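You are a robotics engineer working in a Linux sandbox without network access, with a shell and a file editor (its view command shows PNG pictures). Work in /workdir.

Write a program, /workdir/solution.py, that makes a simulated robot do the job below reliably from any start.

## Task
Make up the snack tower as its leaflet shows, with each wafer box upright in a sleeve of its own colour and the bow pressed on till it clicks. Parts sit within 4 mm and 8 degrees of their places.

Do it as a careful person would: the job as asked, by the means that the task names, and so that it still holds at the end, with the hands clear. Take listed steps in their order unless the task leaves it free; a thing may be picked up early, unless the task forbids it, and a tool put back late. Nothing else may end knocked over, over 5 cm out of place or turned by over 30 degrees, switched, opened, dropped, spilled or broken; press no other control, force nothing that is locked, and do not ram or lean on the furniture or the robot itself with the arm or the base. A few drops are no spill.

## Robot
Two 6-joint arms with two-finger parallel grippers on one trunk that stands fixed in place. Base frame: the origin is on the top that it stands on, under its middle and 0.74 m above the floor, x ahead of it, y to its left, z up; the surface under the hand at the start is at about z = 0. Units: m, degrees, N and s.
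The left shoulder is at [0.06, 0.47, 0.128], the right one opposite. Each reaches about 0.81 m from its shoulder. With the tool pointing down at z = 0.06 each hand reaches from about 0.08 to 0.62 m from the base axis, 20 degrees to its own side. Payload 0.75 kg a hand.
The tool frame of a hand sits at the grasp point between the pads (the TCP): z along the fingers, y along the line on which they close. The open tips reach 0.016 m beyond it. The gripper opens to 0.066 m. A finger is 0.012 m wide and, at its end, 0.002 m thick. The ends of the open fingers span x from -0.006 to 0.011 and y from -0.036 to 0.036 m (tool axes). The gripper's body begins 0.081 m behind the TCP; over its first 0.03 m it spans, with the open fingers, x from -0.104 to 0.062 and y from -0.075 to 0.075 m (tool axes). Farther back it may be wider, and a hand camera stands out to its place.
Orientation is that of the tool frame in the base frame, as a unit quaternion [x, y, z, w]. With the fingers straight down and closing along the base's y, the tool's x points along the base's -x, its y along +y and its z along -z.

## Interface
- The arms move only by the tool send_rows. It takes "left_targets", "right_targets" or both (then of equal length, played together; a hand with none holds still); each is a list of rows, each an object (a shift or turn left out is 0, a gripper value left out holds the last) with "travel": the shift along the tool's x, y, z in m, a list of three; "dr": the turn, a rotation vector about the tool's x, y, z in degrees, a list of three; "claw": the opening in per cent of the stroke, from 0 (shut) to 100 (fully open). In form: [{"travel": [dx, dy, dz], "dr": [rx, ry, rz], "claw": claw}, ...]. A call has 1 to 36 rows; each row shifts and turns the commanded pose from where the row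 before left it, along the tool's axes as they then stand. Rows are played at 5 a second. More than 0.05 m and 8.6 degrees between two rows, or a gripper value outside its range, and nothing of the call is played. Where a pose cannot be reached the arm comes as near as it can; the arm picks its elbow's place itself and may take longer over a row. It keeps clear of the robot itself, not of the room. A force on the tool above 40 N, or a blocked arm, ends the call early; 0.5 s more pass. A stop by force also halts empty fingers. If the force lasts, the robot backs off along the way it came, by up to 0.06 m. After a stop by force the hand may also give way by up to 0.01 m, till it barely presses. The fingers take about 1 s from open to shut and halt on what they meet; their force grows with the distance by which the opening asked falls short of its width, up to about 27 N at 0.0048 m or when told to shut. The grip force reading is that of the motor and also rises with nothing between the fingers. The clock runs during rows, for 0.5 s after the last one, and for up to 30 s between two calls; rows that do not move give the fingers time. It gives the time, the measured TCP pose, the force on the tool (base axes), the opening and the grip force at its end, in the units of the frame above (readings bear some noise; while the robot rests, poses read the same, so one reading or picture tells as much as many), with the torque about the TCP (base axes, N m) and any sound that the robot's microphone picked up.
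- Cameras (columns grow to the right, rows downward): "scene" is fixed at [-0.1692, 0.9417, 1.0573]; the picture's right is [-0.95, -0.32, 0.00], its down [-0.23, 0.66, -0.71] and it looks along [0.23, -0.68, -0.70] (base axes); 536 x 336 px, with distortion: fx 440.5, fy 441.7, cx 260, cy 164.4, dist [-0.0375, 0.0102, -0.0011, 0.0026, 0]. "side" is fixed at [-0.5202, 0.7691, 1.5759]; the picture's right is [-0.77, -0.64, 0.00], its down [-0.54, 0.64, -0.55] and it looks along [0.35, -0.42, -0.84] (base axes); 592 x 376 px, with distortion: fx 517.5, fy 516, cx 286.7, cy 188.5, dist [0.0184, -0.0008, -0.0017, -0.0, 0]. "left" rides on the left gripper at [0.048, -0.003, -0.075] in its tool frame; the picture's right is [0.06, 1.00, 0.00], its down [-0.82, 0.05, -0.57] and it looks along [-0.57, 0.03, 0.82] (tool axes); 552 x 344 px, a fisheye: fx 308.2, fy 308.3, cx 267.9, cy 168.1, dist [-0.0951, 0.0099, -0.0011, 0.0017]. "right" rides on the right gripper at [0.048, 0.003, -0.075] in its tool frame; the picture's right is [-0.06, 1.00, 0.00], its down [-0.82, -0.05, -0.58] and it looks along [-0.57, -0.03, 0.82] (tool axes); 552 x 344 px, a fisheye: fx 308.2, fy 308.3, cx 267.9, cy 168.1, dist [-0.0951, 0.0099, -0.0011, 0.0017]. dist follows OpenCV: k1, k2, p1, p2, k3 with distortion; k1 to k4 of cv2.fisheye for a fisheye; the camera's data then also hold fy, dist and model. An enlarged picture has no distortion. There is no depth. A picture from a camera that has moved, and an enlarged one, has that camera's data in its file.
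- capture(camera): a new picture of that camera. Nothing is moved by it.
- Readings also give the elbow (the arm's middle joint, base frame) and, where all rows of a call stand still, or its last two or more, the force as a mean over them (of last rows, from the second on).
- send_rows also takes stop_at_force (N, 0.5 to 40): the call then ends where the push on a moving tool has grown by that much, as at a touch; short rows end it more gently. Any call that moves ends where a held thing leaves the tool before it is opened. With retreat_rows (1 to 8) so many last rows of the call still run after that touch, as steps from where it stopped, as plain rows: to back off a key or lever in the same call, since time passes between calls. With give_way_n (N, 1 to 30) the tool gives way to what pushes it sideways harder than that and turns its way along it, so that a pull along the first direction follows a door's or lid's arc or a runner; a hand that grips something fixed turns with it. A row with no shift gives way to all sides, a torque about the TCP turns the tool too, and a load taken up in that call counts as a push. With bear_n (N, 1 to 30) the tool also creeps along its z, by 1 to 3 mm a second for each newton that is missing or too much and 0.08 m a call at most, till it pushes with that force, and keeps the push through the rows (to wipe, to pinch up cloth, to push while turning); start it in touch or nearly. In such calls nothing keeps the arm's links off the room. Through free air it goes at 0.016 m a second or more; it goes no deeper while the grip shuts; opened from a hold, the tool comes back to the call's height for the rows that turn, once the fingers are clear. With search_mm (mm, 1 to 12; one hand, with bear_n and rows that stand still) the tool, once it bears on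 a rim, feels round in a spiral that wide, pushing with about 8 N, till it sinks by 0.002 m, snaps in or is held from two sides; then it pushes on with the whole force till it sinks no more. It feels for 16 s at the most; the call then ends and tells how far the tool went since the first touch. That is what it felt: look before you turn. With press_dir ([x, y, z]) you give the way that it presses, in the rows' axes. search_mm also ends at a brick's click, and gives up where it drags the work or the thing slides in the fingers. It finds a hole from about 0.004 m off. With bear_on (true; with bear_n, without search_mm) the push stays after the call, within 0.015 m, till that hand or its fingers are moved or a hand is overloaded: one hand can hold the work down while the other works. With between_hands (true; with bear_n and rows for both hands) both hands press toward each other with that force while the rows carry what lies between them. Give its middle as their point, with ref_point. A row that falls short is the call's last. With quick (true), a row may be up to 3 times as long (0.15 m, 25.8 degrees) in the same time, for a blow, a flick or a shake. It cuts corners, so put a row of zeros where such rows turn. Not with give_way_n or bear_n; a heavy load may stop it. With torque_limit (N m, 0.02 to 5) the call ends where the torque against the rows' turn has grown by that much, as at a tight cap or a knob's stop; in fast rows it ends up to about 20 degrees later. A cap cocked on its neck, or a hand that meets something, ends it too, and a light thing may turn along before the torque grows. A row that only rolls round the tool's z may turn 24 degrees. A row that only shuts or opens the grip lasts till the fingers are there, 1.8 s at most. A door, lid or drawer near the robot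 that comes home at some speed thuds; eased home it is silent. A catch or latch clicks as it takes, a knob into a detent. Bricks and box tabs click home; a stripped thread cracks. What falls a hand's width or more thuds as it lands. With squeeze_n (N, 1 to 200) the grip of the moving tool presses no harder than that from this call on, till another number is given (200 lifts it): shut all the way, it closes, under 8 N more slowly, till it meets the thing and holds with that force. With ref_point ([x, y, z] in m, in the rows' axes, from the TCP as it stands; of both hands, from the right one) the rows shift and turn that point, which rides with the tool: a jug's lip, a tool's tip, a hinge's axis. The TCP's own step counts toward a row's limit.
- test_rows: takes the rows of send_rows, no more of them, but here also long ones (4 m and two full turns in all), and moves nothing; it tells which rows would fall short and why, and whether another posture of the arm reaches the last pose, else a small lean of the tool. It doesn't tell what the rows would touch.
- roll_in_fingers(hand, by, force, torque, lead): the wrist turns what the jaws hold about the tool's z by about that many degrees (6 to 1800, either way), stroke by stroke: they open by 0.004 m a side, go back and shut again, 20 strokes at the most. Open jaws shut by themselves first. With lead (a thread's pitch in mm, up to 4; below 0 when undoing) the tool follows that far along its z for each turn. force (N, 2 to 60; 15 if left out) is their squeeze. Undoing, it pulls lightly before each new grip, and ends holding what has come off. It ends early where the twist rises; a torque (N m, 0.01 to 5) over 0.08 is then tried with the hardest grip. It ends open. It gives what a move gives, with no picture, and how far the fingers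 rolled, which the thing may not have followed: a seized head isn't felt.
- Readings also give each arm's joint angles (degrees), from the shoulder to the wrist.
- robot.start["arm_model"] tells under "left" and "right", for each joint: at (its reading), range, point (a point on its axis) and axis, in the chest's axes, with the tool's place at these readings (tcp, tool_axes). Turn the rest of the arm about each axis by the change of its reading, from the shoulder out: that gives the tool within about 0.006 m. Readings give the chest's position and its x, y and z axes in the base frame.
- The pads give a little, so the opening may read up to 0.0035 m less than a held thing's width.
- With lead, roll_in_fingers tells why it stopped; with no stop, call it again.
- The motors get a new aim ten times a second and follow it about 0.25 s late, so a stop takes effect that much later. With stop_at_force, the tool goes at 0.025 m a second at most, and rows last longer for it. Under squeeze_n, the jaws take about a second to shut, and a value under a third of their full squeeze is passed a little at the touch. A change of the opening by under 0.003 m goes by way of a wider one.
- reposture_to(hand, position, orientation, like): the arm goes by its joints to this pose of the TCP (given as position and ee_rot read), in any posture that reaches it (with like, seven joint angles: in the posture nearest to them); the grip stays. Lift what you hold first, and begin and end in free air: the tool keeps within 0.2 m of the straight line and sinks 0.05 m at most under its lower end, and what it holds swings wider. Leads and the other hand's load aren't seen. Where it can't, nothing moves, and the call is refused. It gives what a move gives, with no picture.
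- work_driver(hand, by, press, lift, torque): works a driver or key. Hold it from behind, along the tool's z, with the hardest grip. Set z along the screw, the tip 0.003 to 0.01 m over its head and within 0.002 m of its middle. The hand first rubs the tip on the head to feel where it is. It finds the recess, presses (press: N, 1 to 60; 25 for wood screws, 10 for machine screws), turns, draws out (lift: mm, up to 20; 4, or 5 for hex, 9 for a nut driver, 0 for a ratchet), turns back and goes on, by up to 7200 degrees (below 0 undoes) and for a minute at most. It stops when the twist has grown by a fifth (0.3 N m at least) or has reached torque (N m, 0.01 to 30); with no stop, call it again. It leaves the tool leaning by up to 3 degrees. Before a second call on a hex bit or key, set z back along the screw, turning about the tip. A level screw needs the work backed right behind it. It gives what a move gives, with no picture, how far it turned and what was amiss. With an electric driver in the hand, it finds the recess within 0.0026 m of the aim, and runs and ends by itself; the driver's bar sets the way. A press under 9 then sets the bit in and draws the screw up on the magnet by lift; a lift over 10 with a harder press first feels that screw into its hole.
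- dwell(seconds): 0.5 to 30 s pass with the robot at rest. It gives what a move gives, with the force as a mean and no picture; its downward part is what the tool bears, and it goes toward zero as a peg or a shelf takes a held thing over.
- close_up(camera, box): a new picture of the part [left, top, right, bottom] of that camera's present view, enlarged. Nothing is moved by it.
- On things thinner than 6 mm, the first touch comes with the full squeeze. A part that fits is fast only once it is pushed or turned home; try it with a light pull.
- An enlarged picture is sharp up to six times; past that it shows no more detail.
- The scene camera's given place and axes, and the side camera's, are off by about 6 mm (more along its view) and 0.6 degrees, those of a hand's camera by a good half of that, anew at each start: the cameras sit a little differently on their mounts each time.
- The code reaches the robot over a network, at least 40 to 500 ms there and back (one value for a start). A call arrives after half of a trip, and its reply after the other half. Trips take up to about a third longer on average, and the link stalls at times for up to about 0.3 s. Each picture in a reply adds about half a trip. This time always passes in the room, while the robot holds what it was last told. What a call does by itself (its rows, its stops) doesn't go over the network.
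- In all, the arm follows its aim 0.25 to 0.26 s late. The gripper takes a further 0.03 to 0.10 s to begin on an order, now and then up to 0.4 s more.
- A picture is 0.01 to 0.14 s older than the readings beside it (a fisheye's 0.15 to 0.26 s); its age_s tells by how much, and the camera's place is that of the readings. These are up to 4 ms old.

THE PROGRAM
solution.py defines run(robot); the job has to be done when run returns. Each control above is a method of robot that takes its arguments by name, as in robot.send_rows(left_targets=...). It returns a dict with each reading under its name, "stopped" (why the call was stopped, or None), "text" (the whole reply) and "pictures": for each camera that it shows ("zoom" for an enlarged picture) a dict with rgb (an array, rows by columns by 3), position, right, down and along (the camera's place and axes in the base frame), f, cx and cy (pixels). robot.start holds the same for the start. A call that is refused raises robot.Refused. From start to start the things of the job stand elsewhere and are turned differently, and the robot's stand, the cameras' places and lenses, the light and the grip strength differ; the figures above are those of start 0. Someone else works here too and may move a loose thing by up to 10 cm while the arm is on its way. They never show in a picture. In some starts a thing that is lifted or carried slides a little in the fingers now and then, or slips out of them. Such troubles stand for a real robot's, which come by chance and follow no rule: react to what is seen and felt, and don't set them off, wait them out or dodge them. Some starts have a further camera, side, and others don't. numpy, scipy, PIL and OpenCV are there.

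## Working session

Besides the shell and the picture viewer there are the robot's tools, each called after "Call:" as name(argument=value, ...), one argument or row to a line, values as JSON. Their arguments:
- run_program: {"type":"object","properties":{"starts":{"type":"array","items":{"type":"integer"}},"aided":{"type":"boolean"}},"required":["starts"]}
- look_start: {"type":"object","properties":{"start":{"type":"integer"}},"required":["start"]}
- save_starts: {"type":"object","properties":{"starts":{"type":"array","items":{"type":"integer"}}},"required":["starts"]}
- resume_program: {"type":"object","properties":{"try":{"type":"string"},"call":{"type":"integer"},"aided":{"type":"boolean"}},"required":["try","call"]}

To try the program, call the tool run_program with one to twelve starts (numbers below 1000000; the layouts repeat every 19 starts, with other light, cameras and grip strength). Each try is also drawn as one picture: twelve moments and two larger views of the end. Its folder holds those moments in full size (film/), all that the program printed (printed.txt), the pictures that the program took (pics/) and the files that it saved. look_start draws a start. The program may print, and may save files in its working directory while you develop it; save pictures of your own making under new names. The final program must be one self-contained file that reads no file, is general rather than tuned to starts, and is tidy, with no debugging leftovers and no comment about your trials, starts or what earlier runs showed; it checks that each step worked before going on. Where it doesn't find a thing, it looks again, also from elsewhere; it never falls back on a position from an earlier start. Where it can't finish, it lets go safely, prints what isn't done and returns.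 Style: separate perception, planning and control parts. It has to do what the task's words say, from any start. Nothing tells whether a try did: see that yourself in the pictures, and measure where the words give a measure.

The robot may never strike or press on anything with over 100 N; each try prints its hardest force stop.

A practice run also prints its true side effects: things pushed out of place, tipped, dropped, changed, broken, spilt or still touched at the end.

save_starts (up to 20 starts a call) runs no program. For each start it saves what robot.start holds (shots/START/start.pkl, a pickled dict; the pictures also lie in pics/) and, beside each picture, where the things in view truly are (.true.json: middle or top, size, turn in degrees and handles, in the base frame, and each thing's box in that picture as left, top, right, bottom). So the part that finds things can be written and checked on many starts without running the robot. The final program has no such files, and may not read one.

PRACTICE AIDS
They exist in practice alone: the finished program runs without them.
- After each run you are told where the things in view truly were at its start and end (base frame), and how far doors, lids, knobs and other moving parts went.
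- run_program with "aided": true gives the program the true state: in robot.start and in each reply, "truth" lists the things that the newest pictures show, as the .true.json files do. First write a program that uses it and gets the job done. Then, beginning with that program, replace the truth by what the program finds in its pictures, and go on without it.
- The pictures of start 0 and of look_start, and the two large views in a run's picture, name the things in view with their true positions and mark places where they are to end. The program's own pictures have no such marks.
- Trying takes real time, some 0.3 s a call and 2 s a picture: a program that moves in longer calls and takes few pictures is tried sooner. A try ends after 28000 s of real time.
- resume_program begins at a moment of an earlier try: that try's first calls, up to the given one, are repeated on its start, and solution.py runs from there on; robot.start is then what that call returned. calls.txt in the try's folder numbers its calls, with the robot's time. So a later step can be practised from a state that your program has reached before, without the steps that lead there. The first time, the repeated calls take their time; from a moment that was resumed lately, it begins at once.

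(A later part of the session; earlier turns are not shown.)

Call:
run_program(
  starts=[600010,600011,600012,600013,600014,600015,600016,600017,600018,600019],
)

```text
start 600010: the program ran to its end; ended at 1000 s after 754 calls; force stops 0; side effects: none; picture: runs/044_start600010/film.png
truly, at the start (base frame, m): tower base middle [0.214, 0.043, 0.073], turned 83.0 degrees; wafer box middle [0.38, 0.068, 0.057], turned -110.0 degrees; wafer box middle [0.247, 0.193, 0.057], turned 74.0 degrees; wafer box middle [0.403, 0.003, 0.057], turned -47.0 degrees; wafer box middle [0.09, 0.314, 0.008], turned 75.0 degrees; wafer box middle [0.164, 0.212, 0.057], turned -83.0 degrees; wafer box middle [0.369, 0.246, 0.057], turned 41.0 degrees; upper tier middle [0.35, -0.284, 0.046], turned 104.0 degrees; sweet tube middle [0.305, -0.137, 0.047], turned 139.0 degrees; sweet tube middle [0.098, -0.264, 0.038], turned -11.0 degrees; sweet tube middle [0.065, -0.145, 0.038], turned -140.0 degrees; sweet tube middle [0.11, -0.189, 0.011], turned 91.0 degrees; ribbon bow middle [0.454, 0.278, 0.033], turned -90.0 degrees; tower kit board middle [0.309, 0.015, 0.011], turned -90.0 degrees; tower leaflet middle [0.576, 0.031, 0.133], turned -90.0 degrees; yellow duster middle [0.364, 0.485, 0.014]
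truly, at the end (base frame, m): tower base middle [0.214, 0.043, 0.073], turned 82.0 degrees; wafer box middle [0.175, -0.006, 0.065], turned 143.0 degrees; wafer box middle [0.15, 0.052, 0.065], turned 82.0 degrees; wafer box middle [0.19, 0.103, 0.065], turned 23.0 degrees; wafer box middle [0.239, -0.016, 0.065], turned 22.0 degrees; wafer box middle [0.277, 0.035, 0.065], turned -97.0 degrees; wafer box middle [0.252, 0.095, 0.065], turned -38.0 degrees; upper tier middle [0.214, 0.043, 0.156], turned 172.0 degrees; sweet tube middle [0.242, 0.006, 0.162], turned -134.0 degrees; sweet tube middle [0.252, 0.072, 0.162], turned -175.0 degrees; sweet tube middle [0.177, 0.015, 0.162], turned 165.0 degrees; sweet tube middle [0.186, 0.082, 0.162], turned 141.0 degrees; ribbon bow middle [0.214, 0.043, 0.205], turned 67.0 degrees; yellow duster middle [0.364, 0.485, 0.014]; red dishcloth middle [0.398, -0.464, 0.019]; orange t-shirt middle [0.07, -0.746, 0.026]
The tower is made up.

start 600011: the program ran to its end; ended at 1366 s after 874 calls; force stops 0; side effects: none; picture: runs/044_start600011/film.png
truly, at the start (base frame, m): tower base middle [0.259, 0.046, 0.073], turned 165.0 degrees; wafer box middle [0.166, 0.203, 0.057], turned 42.0 degrees; wafer box middle [0.308, 0.41, 0.014], turned -17.0 degrees; wafer box middle [0.456, 0.266, 0.057], turned 124.0 degrees; wafer box middle [0.196, 0.393, 0.008], turned 5.0 degrees; wafer box middle [0.358, 0.301, 0.057], turned -113.0 degrees; wafer box middle [0.267, 0.219, 0.057], turned -82.0 degrees; upper tier middle [0.364, -0.21, 0.046], turned -90.0 degrees; sweet tube middle [0.182, -0.364, 0.011], turned -19.0 degrees; sweet tube middle [0.259, -0.237, 0.047], turned 94.0 degrees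; sweet tube middle [0.215, -0.33, 0.038], turned -61.0 degrees; sweet tube middle [0.366, -0.324, 0.038], turned -27.0 degrees; ribbon bow middle [0.433, -0.081, 0.033], turned -152.0 degrees; tower kit board middle [0.309, 0.015, 0.011], turned -90.0 degrees; tower leaflet middle [0.573, -0.015, 0.133], turned -90.0 degrees; yellow duster middle [0.365, 0.486, 0.013]
truly, at the end (base frame, m): tower base middle [0.259, 0.045, 0.073], turned 165.0 degrees; wafer box middle [0.275, 0.106, 0.065], turned 165.0 degrees; wafer box middle [0.243, -0.017, 0.065], turned -15.0 degrees; wafer box middle [0.198, 0.028, 0.065], turned 105.0 degrees; wafer box middle [0.214, 0.09, 0.065], turned 45.0 degrees; wafer box middle [0.304, -0.001, 0.065], turned 45.0 degrees; wafer box middle [0.321, 0.062, 0.065], turned -75.0 degrees; upper tier middle [0.259, 0.045, 0.156], turned 75.0 degrees; sweet tube middle [0.236, 0.085, 0.162], turned -19.0 degrees; sweet tube middle [0.3, 0.068, 0.162], turned 140.0 degrees; sweet tube middle [0.219, 0.021, 0.162], turned -69.0 degrees; sweet tube middle [0.283, 0.004, 0.162], turned 48.0 degrees; ribbon bow middle [0.259, 0.045, 0.205], turned -123.0 degrees; yellow duster middle [0.362, 0.486, 0.013]; red dishcloth middle [0.398, -0.464, 0.018]; orange t-shirt middle [0.07, -0.746, 0.026]
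Trying again: the left arm stopped: stopped in row 6 (left hand): the held thing left the tool; the commanded pose is now the measured one.
The tower is made up.

start 600012: the program ran to its end; ended at 1288 s after 889 calls; force stops 0; side effects: none; picture: runs/044_start600012/film.png
truly, at the start (base frame, m): tower base middle [0.218, -0.018, 0.073], turned -117.0 degrees; wafer box middle [0.37, 0.271, 0.057], turned -114.0 degrees; wafer box middle [0.178, 0.358, 0.02], turned -10.0 degrees; wafer box middle [0.09, 0.171, 0.048], turned -21.0 degrees; wafer box middle [0.194, 0.423, 0.008], turned 165.0 degrees; wafer box middle [0.427, 0.058, 0.057], turned -124.0 degrees; wafer box middle [0.501, 0.278, 0.048], turned 71.0 degrees; upper tier middle [0.364, -0.26, 0.046], turned -90.0 degrees; sweet tube middle [0.151, -0.368, 0.038], turned 90.0 degrees; sweet tube middle [0.307, -0.378, 0.038], turned 107.0 degrees; sweet tube middle [0.08, -0.268, 0.038], turned 33.0 degrees; sweet tube middle [0.223, -0.373, 0.038], turned -70.0 degrees; ribbon bow middle [0.285, 0.21, 0.033], turned 123.0 degrees; tower kit board middle [0.309, -0.035, 0.011], turned -90.0 degrees; tower leaflet middle [0.581, -0.045, 0.133], turned -89.0 degrees; yellow duster middle [0.365, 0.435, 0.014]
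truly, at the end (base frame, m): tower base middle [0.218, -0.019, 0.073], turned -117.0 degrees; wafer box middle [0.161, 0.01, 0.065], turned 63.0 degrees; wafer box middle [0.275, -0.049, 0.065], turned 63.0 degrees; wafer box middle [0.272, 0.015, 0.065], turned 123.0 degrees; wafer box middle [0.215, 0.045, 0.065], turned 3.0 degrees; wafer box middle [0.222, -0.083, 0.065], turned -177.0 degrees; wafer box middle [0.165, -0.054, 0.065], turned -57.0 degrees; upper tier middle [0.218, -0.018, 0.156], turned -120.0 degrees; sweet tube middle [0.205, 0.027, 0.162], turned -38.0 degrees; sweet tube middle [0.173, -0.03, 0.162], turned 18.0 degrees; sweet tube middle [0.263, -0.006, 0.162], turned -31.0 degrees; sweet tube middle [0.23, -0.063, 0.162], turned -160.0 degrees; ribbon bow middle [0.218, -0.018, 0.205], turned -27.0 degrees; yellow duster middle [0.365, 0.435, 0.014]; red dishcloth middle [0.398, -0.514, 0.019]
Trying again: the left arm stopped: stopped in row 9 (left hand): the held thing left the tool; the commanded pose is now the measured one.
The tower is made up.

start 600013: the program ran to its end; ended at 944 s after 621 calls; force stops 0; side effects: none; picture: runs/044_start600013/film.png
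truly, at the start (base frame, m): tower base middle [0.192, -0.011, 0.073], turned 19.0 degrees; wafer box middle [0.357, 0.052, 0.057], turned 128.0 degrees; wafer box middle [0.338, 0.269, 0.057], turned 73.0 degrees; wafer box middle [0.451, 0.26, 0.057], turned 80.0 degrees; wafer box middle [0.104, 0.294, 0.048], turned -64.0 degrees; wafer box middle [0.416, -0.009, 0.057], turned -44.0 degrees; wafer box middle [0.24, 0.19, 0.057], turned -13.0 degrees; upper tier middle [0.364, -0.26, 0.046], turned -90.0 degrees; sweet tube middle [0.21, -0.42, 0.038], turned 4.0 degrees; sweet tube middle [0.436, -0.135, 0.047], turned -41.0 degrees; sweet tube middle [0.114, -0.176, 0.038], turned -26.0 degrees; sweet tube middle [0.197, -0.313, 0.047], turned -18.0 degrees; ribbon bow middle [0.17, 0.353, 0.024], turned 79.0 degrees; yellow duster middle [0.365, 0.435, 0.014]; red dishcloth middle [0.398, -0.514, 0.019]
truly, at the end (base frame, m): tower base middle [0.192, -0.011, 0.073], turned 19.0 degrees; wafer box middle [0.233, 0.037, 0.065], turned 139.0 degrees; wafer box middle [0.15, -0.061, 0.065], turned -40.0 degrees; wafer box middle [0.13, 0.001, 0.065], turned 80.0 degrees; wafer box middle [0.171, 0.048, 0.065], turned -161.0 degrees; wafer box middle [0.214, -0.071, 0.065], turned 19.0 degrees; wafer box middle [0.255, -0.023, 0.065], turned 79.0 degrees; upper tier middle [0.192, -0.012, 0.156], turned -71.0 degrees; sweet tube middle [0.213, 0.03, 0.162], turned 176.0 degrees; sweet tube middle [0.234, -0.033, 0.162], turned -147.0 degrees; sweet tube middle [0.15, 0.008, 0.162], turned 30.0 degrees; sweet tube middle [0.171, -0.054, 0.162], turned 1.0 degrees; ribbon bow middle [0.192, -0.012, 0.205], turned -171.0 degrees; yellow duster middle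 [0.365, 0.435, 0.014]; red dishcloth middle [0.398, -0.514, 0.019]
The tower is made up.

start 600014: the program ran to its end; ended at 1059 s after 832 calls; force stops 0; side effects: none; picture: runs/044_start600014/film.png
truly, at the start (base frame, m): tower base middle [0.272, 0.006, 0.073], turned -121.0 degrees; wafer box middle [0.141, 0.369, 0.048], turned 9.0 degrees; wafer box middle [0.027, 0.179, 0.048], turned 25.0 degrees; wafer box middle [0.217, 0.175, 0.057], turned -14.0 degrees; wafer box middle [-0.055, 0.126, 0.048], turned -97.0 degrees; wafer box middle [0.206, 0.335, 0.048], turned 103.0 degrees; wafer box middle [0.373, 0.368, 0.01], turned 163.0 degrees; upper tier middle [0.337, -0.224, 0.046], turned 93.0 degrees; sweet tube middle [0.239, -0.425, 0.038], turned -63.0 degrees; sweet tube middle [0.17, -0.373, 0.038], turned -64.0 degrees; sweet tube middle [0.116, -0.259, 0.047], turned -70.0 degrees; sweet tube middle [0.032, -0.306, 0.038], turned 13.0 degrees; ribbon bow middle [0.512, 0.224, 0.024], turned 90.0 degrees; red dishcloth middle [0.348, -0.514, 0.019]; yellow duster middle [0.315, 0.435, 0.013]; tower kit board middle [0.259, -0.035, 0.011], turned -90.0 degrees
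truly, at the end (base frame, m): tower base middle [0.272, 0.005, 0.073], turned -120.0 degrees; wafer box middle [0.273, -0.059, 0.065], turned 180.0 degrees; wafer box middle [0.272, 0.07, 0.065], turned 179.0 degrees; wafer box middle [0.328, 0.037, 0.065], turned 119.0 degrees; wafer box middle [0.217, -0.027, 0.065], turned -60.0 degrees; wafer box middle [0.217, 0.037, 0.065], turned -120.0 degrees; wafer box middle [0.328, -0.028, 0.065], turned 60.0 degrees; upper tier middle [0.273, 0.006, 0.156], turned -121.0 degrees; sweet tube middle [0.262, 0.052, 0.162], turned -85.0 degrees; sweet tube middle [0.319, 0.016, 0.162], turned 54.0 degrees; sweet tube middle [0.284, -0.04, 0.162], turned -150.0 degrees; sweet tube middle [0.227, -0.006, 0.162], turned 57.0 degrees; ribbon bow middle [0.273, 0.006, 0.205], turned 43.0 degrees; yellow duster middle [0.315, 0.435, 0.013]; red dishcloth middle [0.348, -0.514, 0.019]
The tower is made up.

start 600015: the program ran to its end; ended at 1004 s after 730 calls; force stops 0; side effects: none; picture: runs/044_start600015/film.png
truly, at the start (base frame, m): tower base middle [0.224, 0.015, 0.073], turned -90.0 degrees; wafer box middle [0.384, 0.333, 0.057], turned -163.0 degrees; wafer box middle [0.15, 0.143, 0.057], turned -19.0 degrees; wafer box middle [0.305, 0.271, 0.057], turned 160.0 degrees; wafer box middle [0.046, 0.154, 0.048], turned 14.0 degrees; wafer box middle [0.396, 0.183, 0.057], turned -95.0 degrees; wafer box middle [0.396, 0.059, 0.057], turned -13.0 degrees; upper tier middle [0.314, -0.21, 0.046], turned -90.0 degrees; sweet tube middle [0.195, -0.235, 0.047], turned -101.0 degrees; sweet tube middle [0.02, -0.197, 0.038], turned -114.0 degrees; sweet tube middle [0.154, -0.374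, 0.038], turned -154.0 degrees; sweet tube middle [0.131, -0.35, 0.011], turned 1.0 degrees; ribbon bow middle [0.045, 0.258, 0.024], turned 164.0 degrees; tower kit board middle [0.259, 0.015, 0.011], turned -90.0 degrees; tower leaflet middle [0.535, -0.012, 0.133], turned -90.0 degrees; yellow duster middle [0.315, 0.485, 0.014]
truly, at the end (base frame, m): tower base middle [0.224, 0.013, 0.073], turned -90.0 degrees; wafer box middle [0.256, -0.043, 0.065], turned -150.0 degrees; wafer box middle [0.287, 0.014, 0.065], turned 91.0 degrees; wafer box middle [0.255, 0.068, 0.065], turned 150.0 degrees; wafer box middle [0.192, -0.043, 0.065], turned -30.0 degrees; wafer box middle [0.159, 0.012, 0.065], turned -90.0 degrees; wafer box middle [0.19, 0.069, 0.065], turned -150.0 degrees; upper tier middle [0.223, 0.014, 0.156], turned 178.0 degrees; sweet tube middle [0.256, -0.021, 0.162], turned 39.0 degrees; sweet tube middle [0.189, -0.019, 0.162], turned -164.0 degrees; sweet tube middle [0.191, 0.048, 0.162], turned 110.0 degrees; sweet tube middle [0.258, 0.046, 0.162], turned 139.0 degrees; ribbon bow middle [0.223, 0.014, 0.205], turned 43.0 degrees; yellow duster middle [0.315, 0.485, 0.014]; red dishcloth middle [0.349, -0.464, 0.016]
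The tower is made up.

start 600016: the program ran to its end; ended at 1019 s after 804 calls; force stops 0; side effects: none; picture: runs/044_start600016/film.png
truly, at the start (base frame, m): tower base middle [0.274, 0.015, 0.073], turned -90.0 degrees; wafer box middle [0.116, 0.276, 0.048], turned 169.0 degrees; wafer box middle [0.45, 0.14, 0.057], turned 125.0 degrees; wafer box middle [0.118, 0.348, 0.048], turned 34.0 degrees; wafer box middle [0.352, 0.318, 0.057], turned 34.0 degrees; wafer box middle [0.245, 0.262, 0.057], turned 98.0 degrees; wafer box middle [0.545, 0.281, 0.022], turned 88.0 degrees; upper tier middle [0.347, -0.193, 0.046], turned -90.0 degrees; sweet tube middle [0.112, -0.254, 0.038], turned 86.0 degrees; sweet tube middle [0.099, -0.189, 0.038], turned 164.0 degrees; sweet tube middle [0.281, -0.36, 0.038], turned -137.0 degrees; sweet tube middle [0.455, -0.238, 0.047], turned 20.0 degrees; ribbon bow middle [0.343, 0.156, 0.033], turned -23.0 degrees; red dishcloth middle [0.398, -0.464, 0.019]; yellow duster middle [0.365, 0.485, 0.014]
truly, at the end (base frame, m): tower base middle [0.274, 0.013, 0.073], turned -90.0 degrees; wafer box middle [0.211, 0.012, 0.065], turned 90.0 degrees; wafer box middle [0.242, -0.044, 0.065], turned -29.0 degrees; wafer box middle [0.307, -0.043, 0.065], turned 30.0 degrees; wafer box middle [0.242, 0.068, 0.065], turned -149.0 degrees; wafer box middle [0.305, 0.068, 0.065], turned -30.0 degrees; wafer box middle [0.338, 0.012, 0.065], turned -90.0 degrees; upper tier middle [0.274, 0.012, 0.156], turned 179.0 degrees; sweet tube middle [0.307, -0.021, 0.162], turned 126.0 degrees; sweet tube middle [0.242, 0.046, 0.162], turned -152.0 degrees; sweet tube middle [0.308, 0.045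, 0.162], turned -125.0 degrees; sweet tube middle [0.24, -0.021, 0.162], turned 31.0 degrees; ribbon bow middle [0.274, 0.012, 0.205], turned -38.0 degrees; yellow duster middle [0.365, 0.485, 0.014]; red dishcloth middle [0.398, -0.464, 0.019]; orange t-shirt middle [0.07, -0.746, 0.026]
The tower is made up.

start 600017: the program ran to its end; ended at 1236 s after 852 calls; force stops 0; side effects: none; picture: runs/044_start600017/film.png
truly, at the start (base frame, m): tower base middle [0.209, 0.006, 0.073], turned -176.0 degrees; wafer box middle [0.388, 0.055, 0.057], turned -83.0 degrees; wafer box middle [0.089, 0.203, 0.008], turned 102.0 degrees; wafer box middle [0.304, -0.129, 0.057], turned -178.0 degrees; wafer box middle [0.4, -0.047, 0.057], turned -106.0 degrees; wafer box middle [0.19, 0.278, 0.057], turned -161.0 degrees; wafer box middle [0.447, 0.281, 0.057], turned -14.0 degrees; upper tier middle [0.364, -0.26, 0.046], turned -90.0 degrees; sweet tube middle [0.086, -0.354, 0.038], turned 0.0 degrees; sweet tube middle [0.114, -0.238, 0.011], turned 89.0 degrees; sweet tube middle [0.239, -0.39, 0.038], turned 0.0 degrees; sweet tube middle [0.254, -0.445, 0.038], turned -10.0 degrees; ribbon bow middle [0.165, -0.14, 0.033], turned 178.0 degrees; tower kit board middle [0.309, -0.035, 0.011], turned -90.0 degrees; tower leaflet middle [0.576, -0.073, 0.133], turned -91.0 degrees; red dishcloth middle [0.398, -0.514, 0.019]
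truly, at the end (base frame, m): tower base middle [0.209, 0.005, 0.073], turned -176.0 degrees; wafer box middle [0.205, 0.068, 0.065], turned 4.0 degrees; wafer box middle [0.215, -0.059, 0.065], turned 5.0 degrees; wafer box middle [0.156, -0.031, 0.065], turned -56.0 degrees; wafer box middle [0.151, 0.032, 0.065], turned -116.0 degrees; wafer box middle [0.267, -0.024, 0.065], turned -116.0 degrees; wafer box middle [0.262, 0.04, 0.065], turned -56.0 degrees; upper tier middle [0.209, 0.005, 0.156], turned -175.0 degrees; sweet tube middle [0.239, 0.041, 0.162], turned -145.0 degrees; sweet tube middle [0.174, 0.035, 0.162], turned -65.0 degrees; sweet tube middle [0.245, -0.025, 0.162], turned 52.0 degrees; sweet tube middle [0.179, -0.031, 0.162], turned 40.0 degrees; ribbon bow middle [0.209, 0.005, 0.205], turned -147.0 degrees; yellow duster middle [0.364, 0.435, 0.014]; red dishcloth middle [0.398, -0.514, 0.019]
The tower is made up.

start 600018: the program ran to its end; ended at 1054 s after 790 calls; force stops 0; side effects: none; picture: runs/044_start600018/film.png
truly, at the start (base frame, m): tower base middle [0.274, -0.035, 0.073], turned -90.0 degrees; wafer box middle [0.431, 0.019, 0.057], turned 78.0 degrees; wafer box middle [0.082, 0.114, 0.022], turned 1.0 degrees; wafer box middle [0.118, 0.358, 0.048], turned 32.0 degrees; wafer box middle [0.359, 0.186, 0.057], turned -73.0 degrees; wafer box middle [0.094, 0.307, 0.008], turned -148.0 degrees; wafer box middle [0.436, 0.167, 0.057], turned 114.0 degrees; upper tier middle [0.364, -0.26, 0.046], turned -90.0 degrees; sweet tube middle [0.221, -0.26, 0.047], turned -13.0 degrees; sweet tube middle [0.105, -0.173, 0.011], turned 90.0 degrees; sweet tube middle [0.178, -0.35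, 0.047], turned 81.0 degrees; sweet tube middle [0.325, -0.367, 0.038], turned 175.0 degrees; ribbon bow middle [0.421, -0.074, 0.033], turned -48.0 degrees; red dishcloth middle [0.398, -0.514, 0.019]; yellow duster middle [0.365, 0.435, 0.014]; tower kit board middle [0.309, -0.035, 0.011], turned -90.0 degrees
truly, at the end (base frame, m): tower base middle [0.274, -0.035, 0.073], turned -90.0 degrees; wafer box middle [0.306, 0.021, 0.065], turned -30.0 degrees; wafer box middle [0.243, -0.092, 0.065], turned 150.0 degrees; wafer box middle [0.21, -0.036, 0.065], turned -90.0 degrees; wafer box middle [0.242, 0.021, 0.065], turned 30.0 degrees; wafer box middle [0.306, -0.092, 0.065], turned 30.0 degrees; wafer box middle [0.339, -0.035, 0.065], turned -90.0 degrees; upper tier middle [0.275, -0.035, 0.156], turned 179.0 degrees; sweet tube middle [0.241, -0.067, 0.162], turned -28.0 degrees; sweet tube middle [0.309, -0.003, 0.162], turned 72.0 degrees; sweet tube middle [0.243, -0.002, 0.162], turned -59.0 degrees; sweet tube middle [0.307, -0.069, 0.162], turned 128.0 degrees; ribbon bow middle [0.275, -0.035, 0.205], turned -94.0 degrees; yellow duster middle [0.365, 0.435, 0.014]; red dishcloth middle [0.398, -0.514, 0.019]
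The tower is made up.

start 600019: the program ran to its end; ended at 863 s after 691 calls; force stops 0; side effects: none; picture: runs/044_start600019/film.png
truly, at the start (base frame, m): tower base middle [0.288, 0.038, 0.073], turned 81.0 degrees; wafer box middle [0.449, 0.359, 0.048], turned -6.0 degrees; wafer box middle [0.228, 0.382, 0.048], turned -64.0 degrees; wafer box middle [0.173, 0.364, 0.048], turned -1.0 degrees; wafer box middle [0.507, 0.129, 0.057], turned 91.0 degrees; wafer box middle [0.225, 0.25, 0.057], turned 35.0 degrees; wafer box middle [0.137, 0.242, 0.048], turned -134.0 degrees; upper tier middle [0.416, -0.231, 0.046], turned -2.0 degrees; sweet tube middle [0.127, -0.295, 0.038], turned 170.0 degrees; sweet tube middle [0.287, -0.116, 0.047], turned 47.0 degrees; sweet tube middle [0.227, -0.351, 0.038], turned -16.0 degrees; sweet tube middle [0.174, -0.303, 0.038], turned -142.0 degrees; ribbon bow middle [0.455, 0.062, 0.033], turned 92.0 degrees; tower kit board middle [0.359, 0.015, 0.011], turned -90.0 degrees; tower leaflet middle [0.63, 0.068, 0.133], turned -90.0 degrees; yellow duster middle [0.415, 0.485, 0.014]
truly, at the end (base frame, m): tower base middle [0.288, 0.037, 0.073], turned 81.0 degrees; wafer box middle [0.351, 0.026, 0.065], turned 81.0 degrees; wafer box middle [0.226, 0.048, 0.065], turned -99.0 degrees; wafer box middle [0.266, 0.098, 0.065], turned -159.0 degrees; wafer box middle [0.311, -0.023, 0.065], turned -159.0 degrees; wafer box middle [0.248, -0.012, 0.065], turned -39.0 degrees; wafer box middle [0.328, 0.086, 0.065], turned -39.0 degrees; upper tier middle [0.288, 0.038, 0.156], turned 170.0 degrees; sweet tube middle [0.315, -0.001, 0.162], turned 91.0 degrees; sweet tube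 middle [0.249, 0.011, 0.162], turned 22.0 degrees; sweet tube middle [0.261, 0.076, 0.162], turned 58.0 degrees; sweet tube middle [0.327, 0.066, 0.162], turned -112.0 degrees; ribbon bow middle [0.288, 0.038, 0.205], turned 68.0 degrees; yellow duster middle [0.415, 0.485, 0.014]; red dishcloth middle [0.448, -0.464, 0.019]; orange t-shirt middle [0.12, -0.746, 0.026]
The tower is made up.
```

```bash
cd /workdir; export OMP_NUM_THREADS=1 OPENBLAS_NUM_THREADS=1; cat ends.py; python3 ends.py 044; ls -la v/end*.png
```

```text
import glob,sys,cv2,numpy as np
rows=[]
for d in sorted(glob.glob('runs/%s_*'%sys.argv[1])):
    fs=sorted(glob.glob(d+'/pics/*.png'),key=lambda f:int(f.split('/')[-1].split('_')[0]))[-4:]
    row=[]
    for f in fs:
        im=cv2.imread(f); im=cv2.resize(im[0:300,126:426],(380,380),interpolation=cv2.INTER_CUBIC); cv2.putText(im,d[-3:],(4,22),0,.8,(0,0,255),2); row.append(im)
    rows.append(np.hstack(row))
for k in range(0,len(rows),4): cv2.imwrite('v/end%d.png'%(k//4),np.vstack(rows[k:k+4]))
-rw-r--r-- 1 agent agent 3564961 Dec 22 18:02 v/end0.png
-rw-r--r-- 1 agent agent 3469746 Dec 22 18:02 v/end1.png
-rw-r--r-- 1 agent agent 1723961 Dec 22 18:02 v/end2.png
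```

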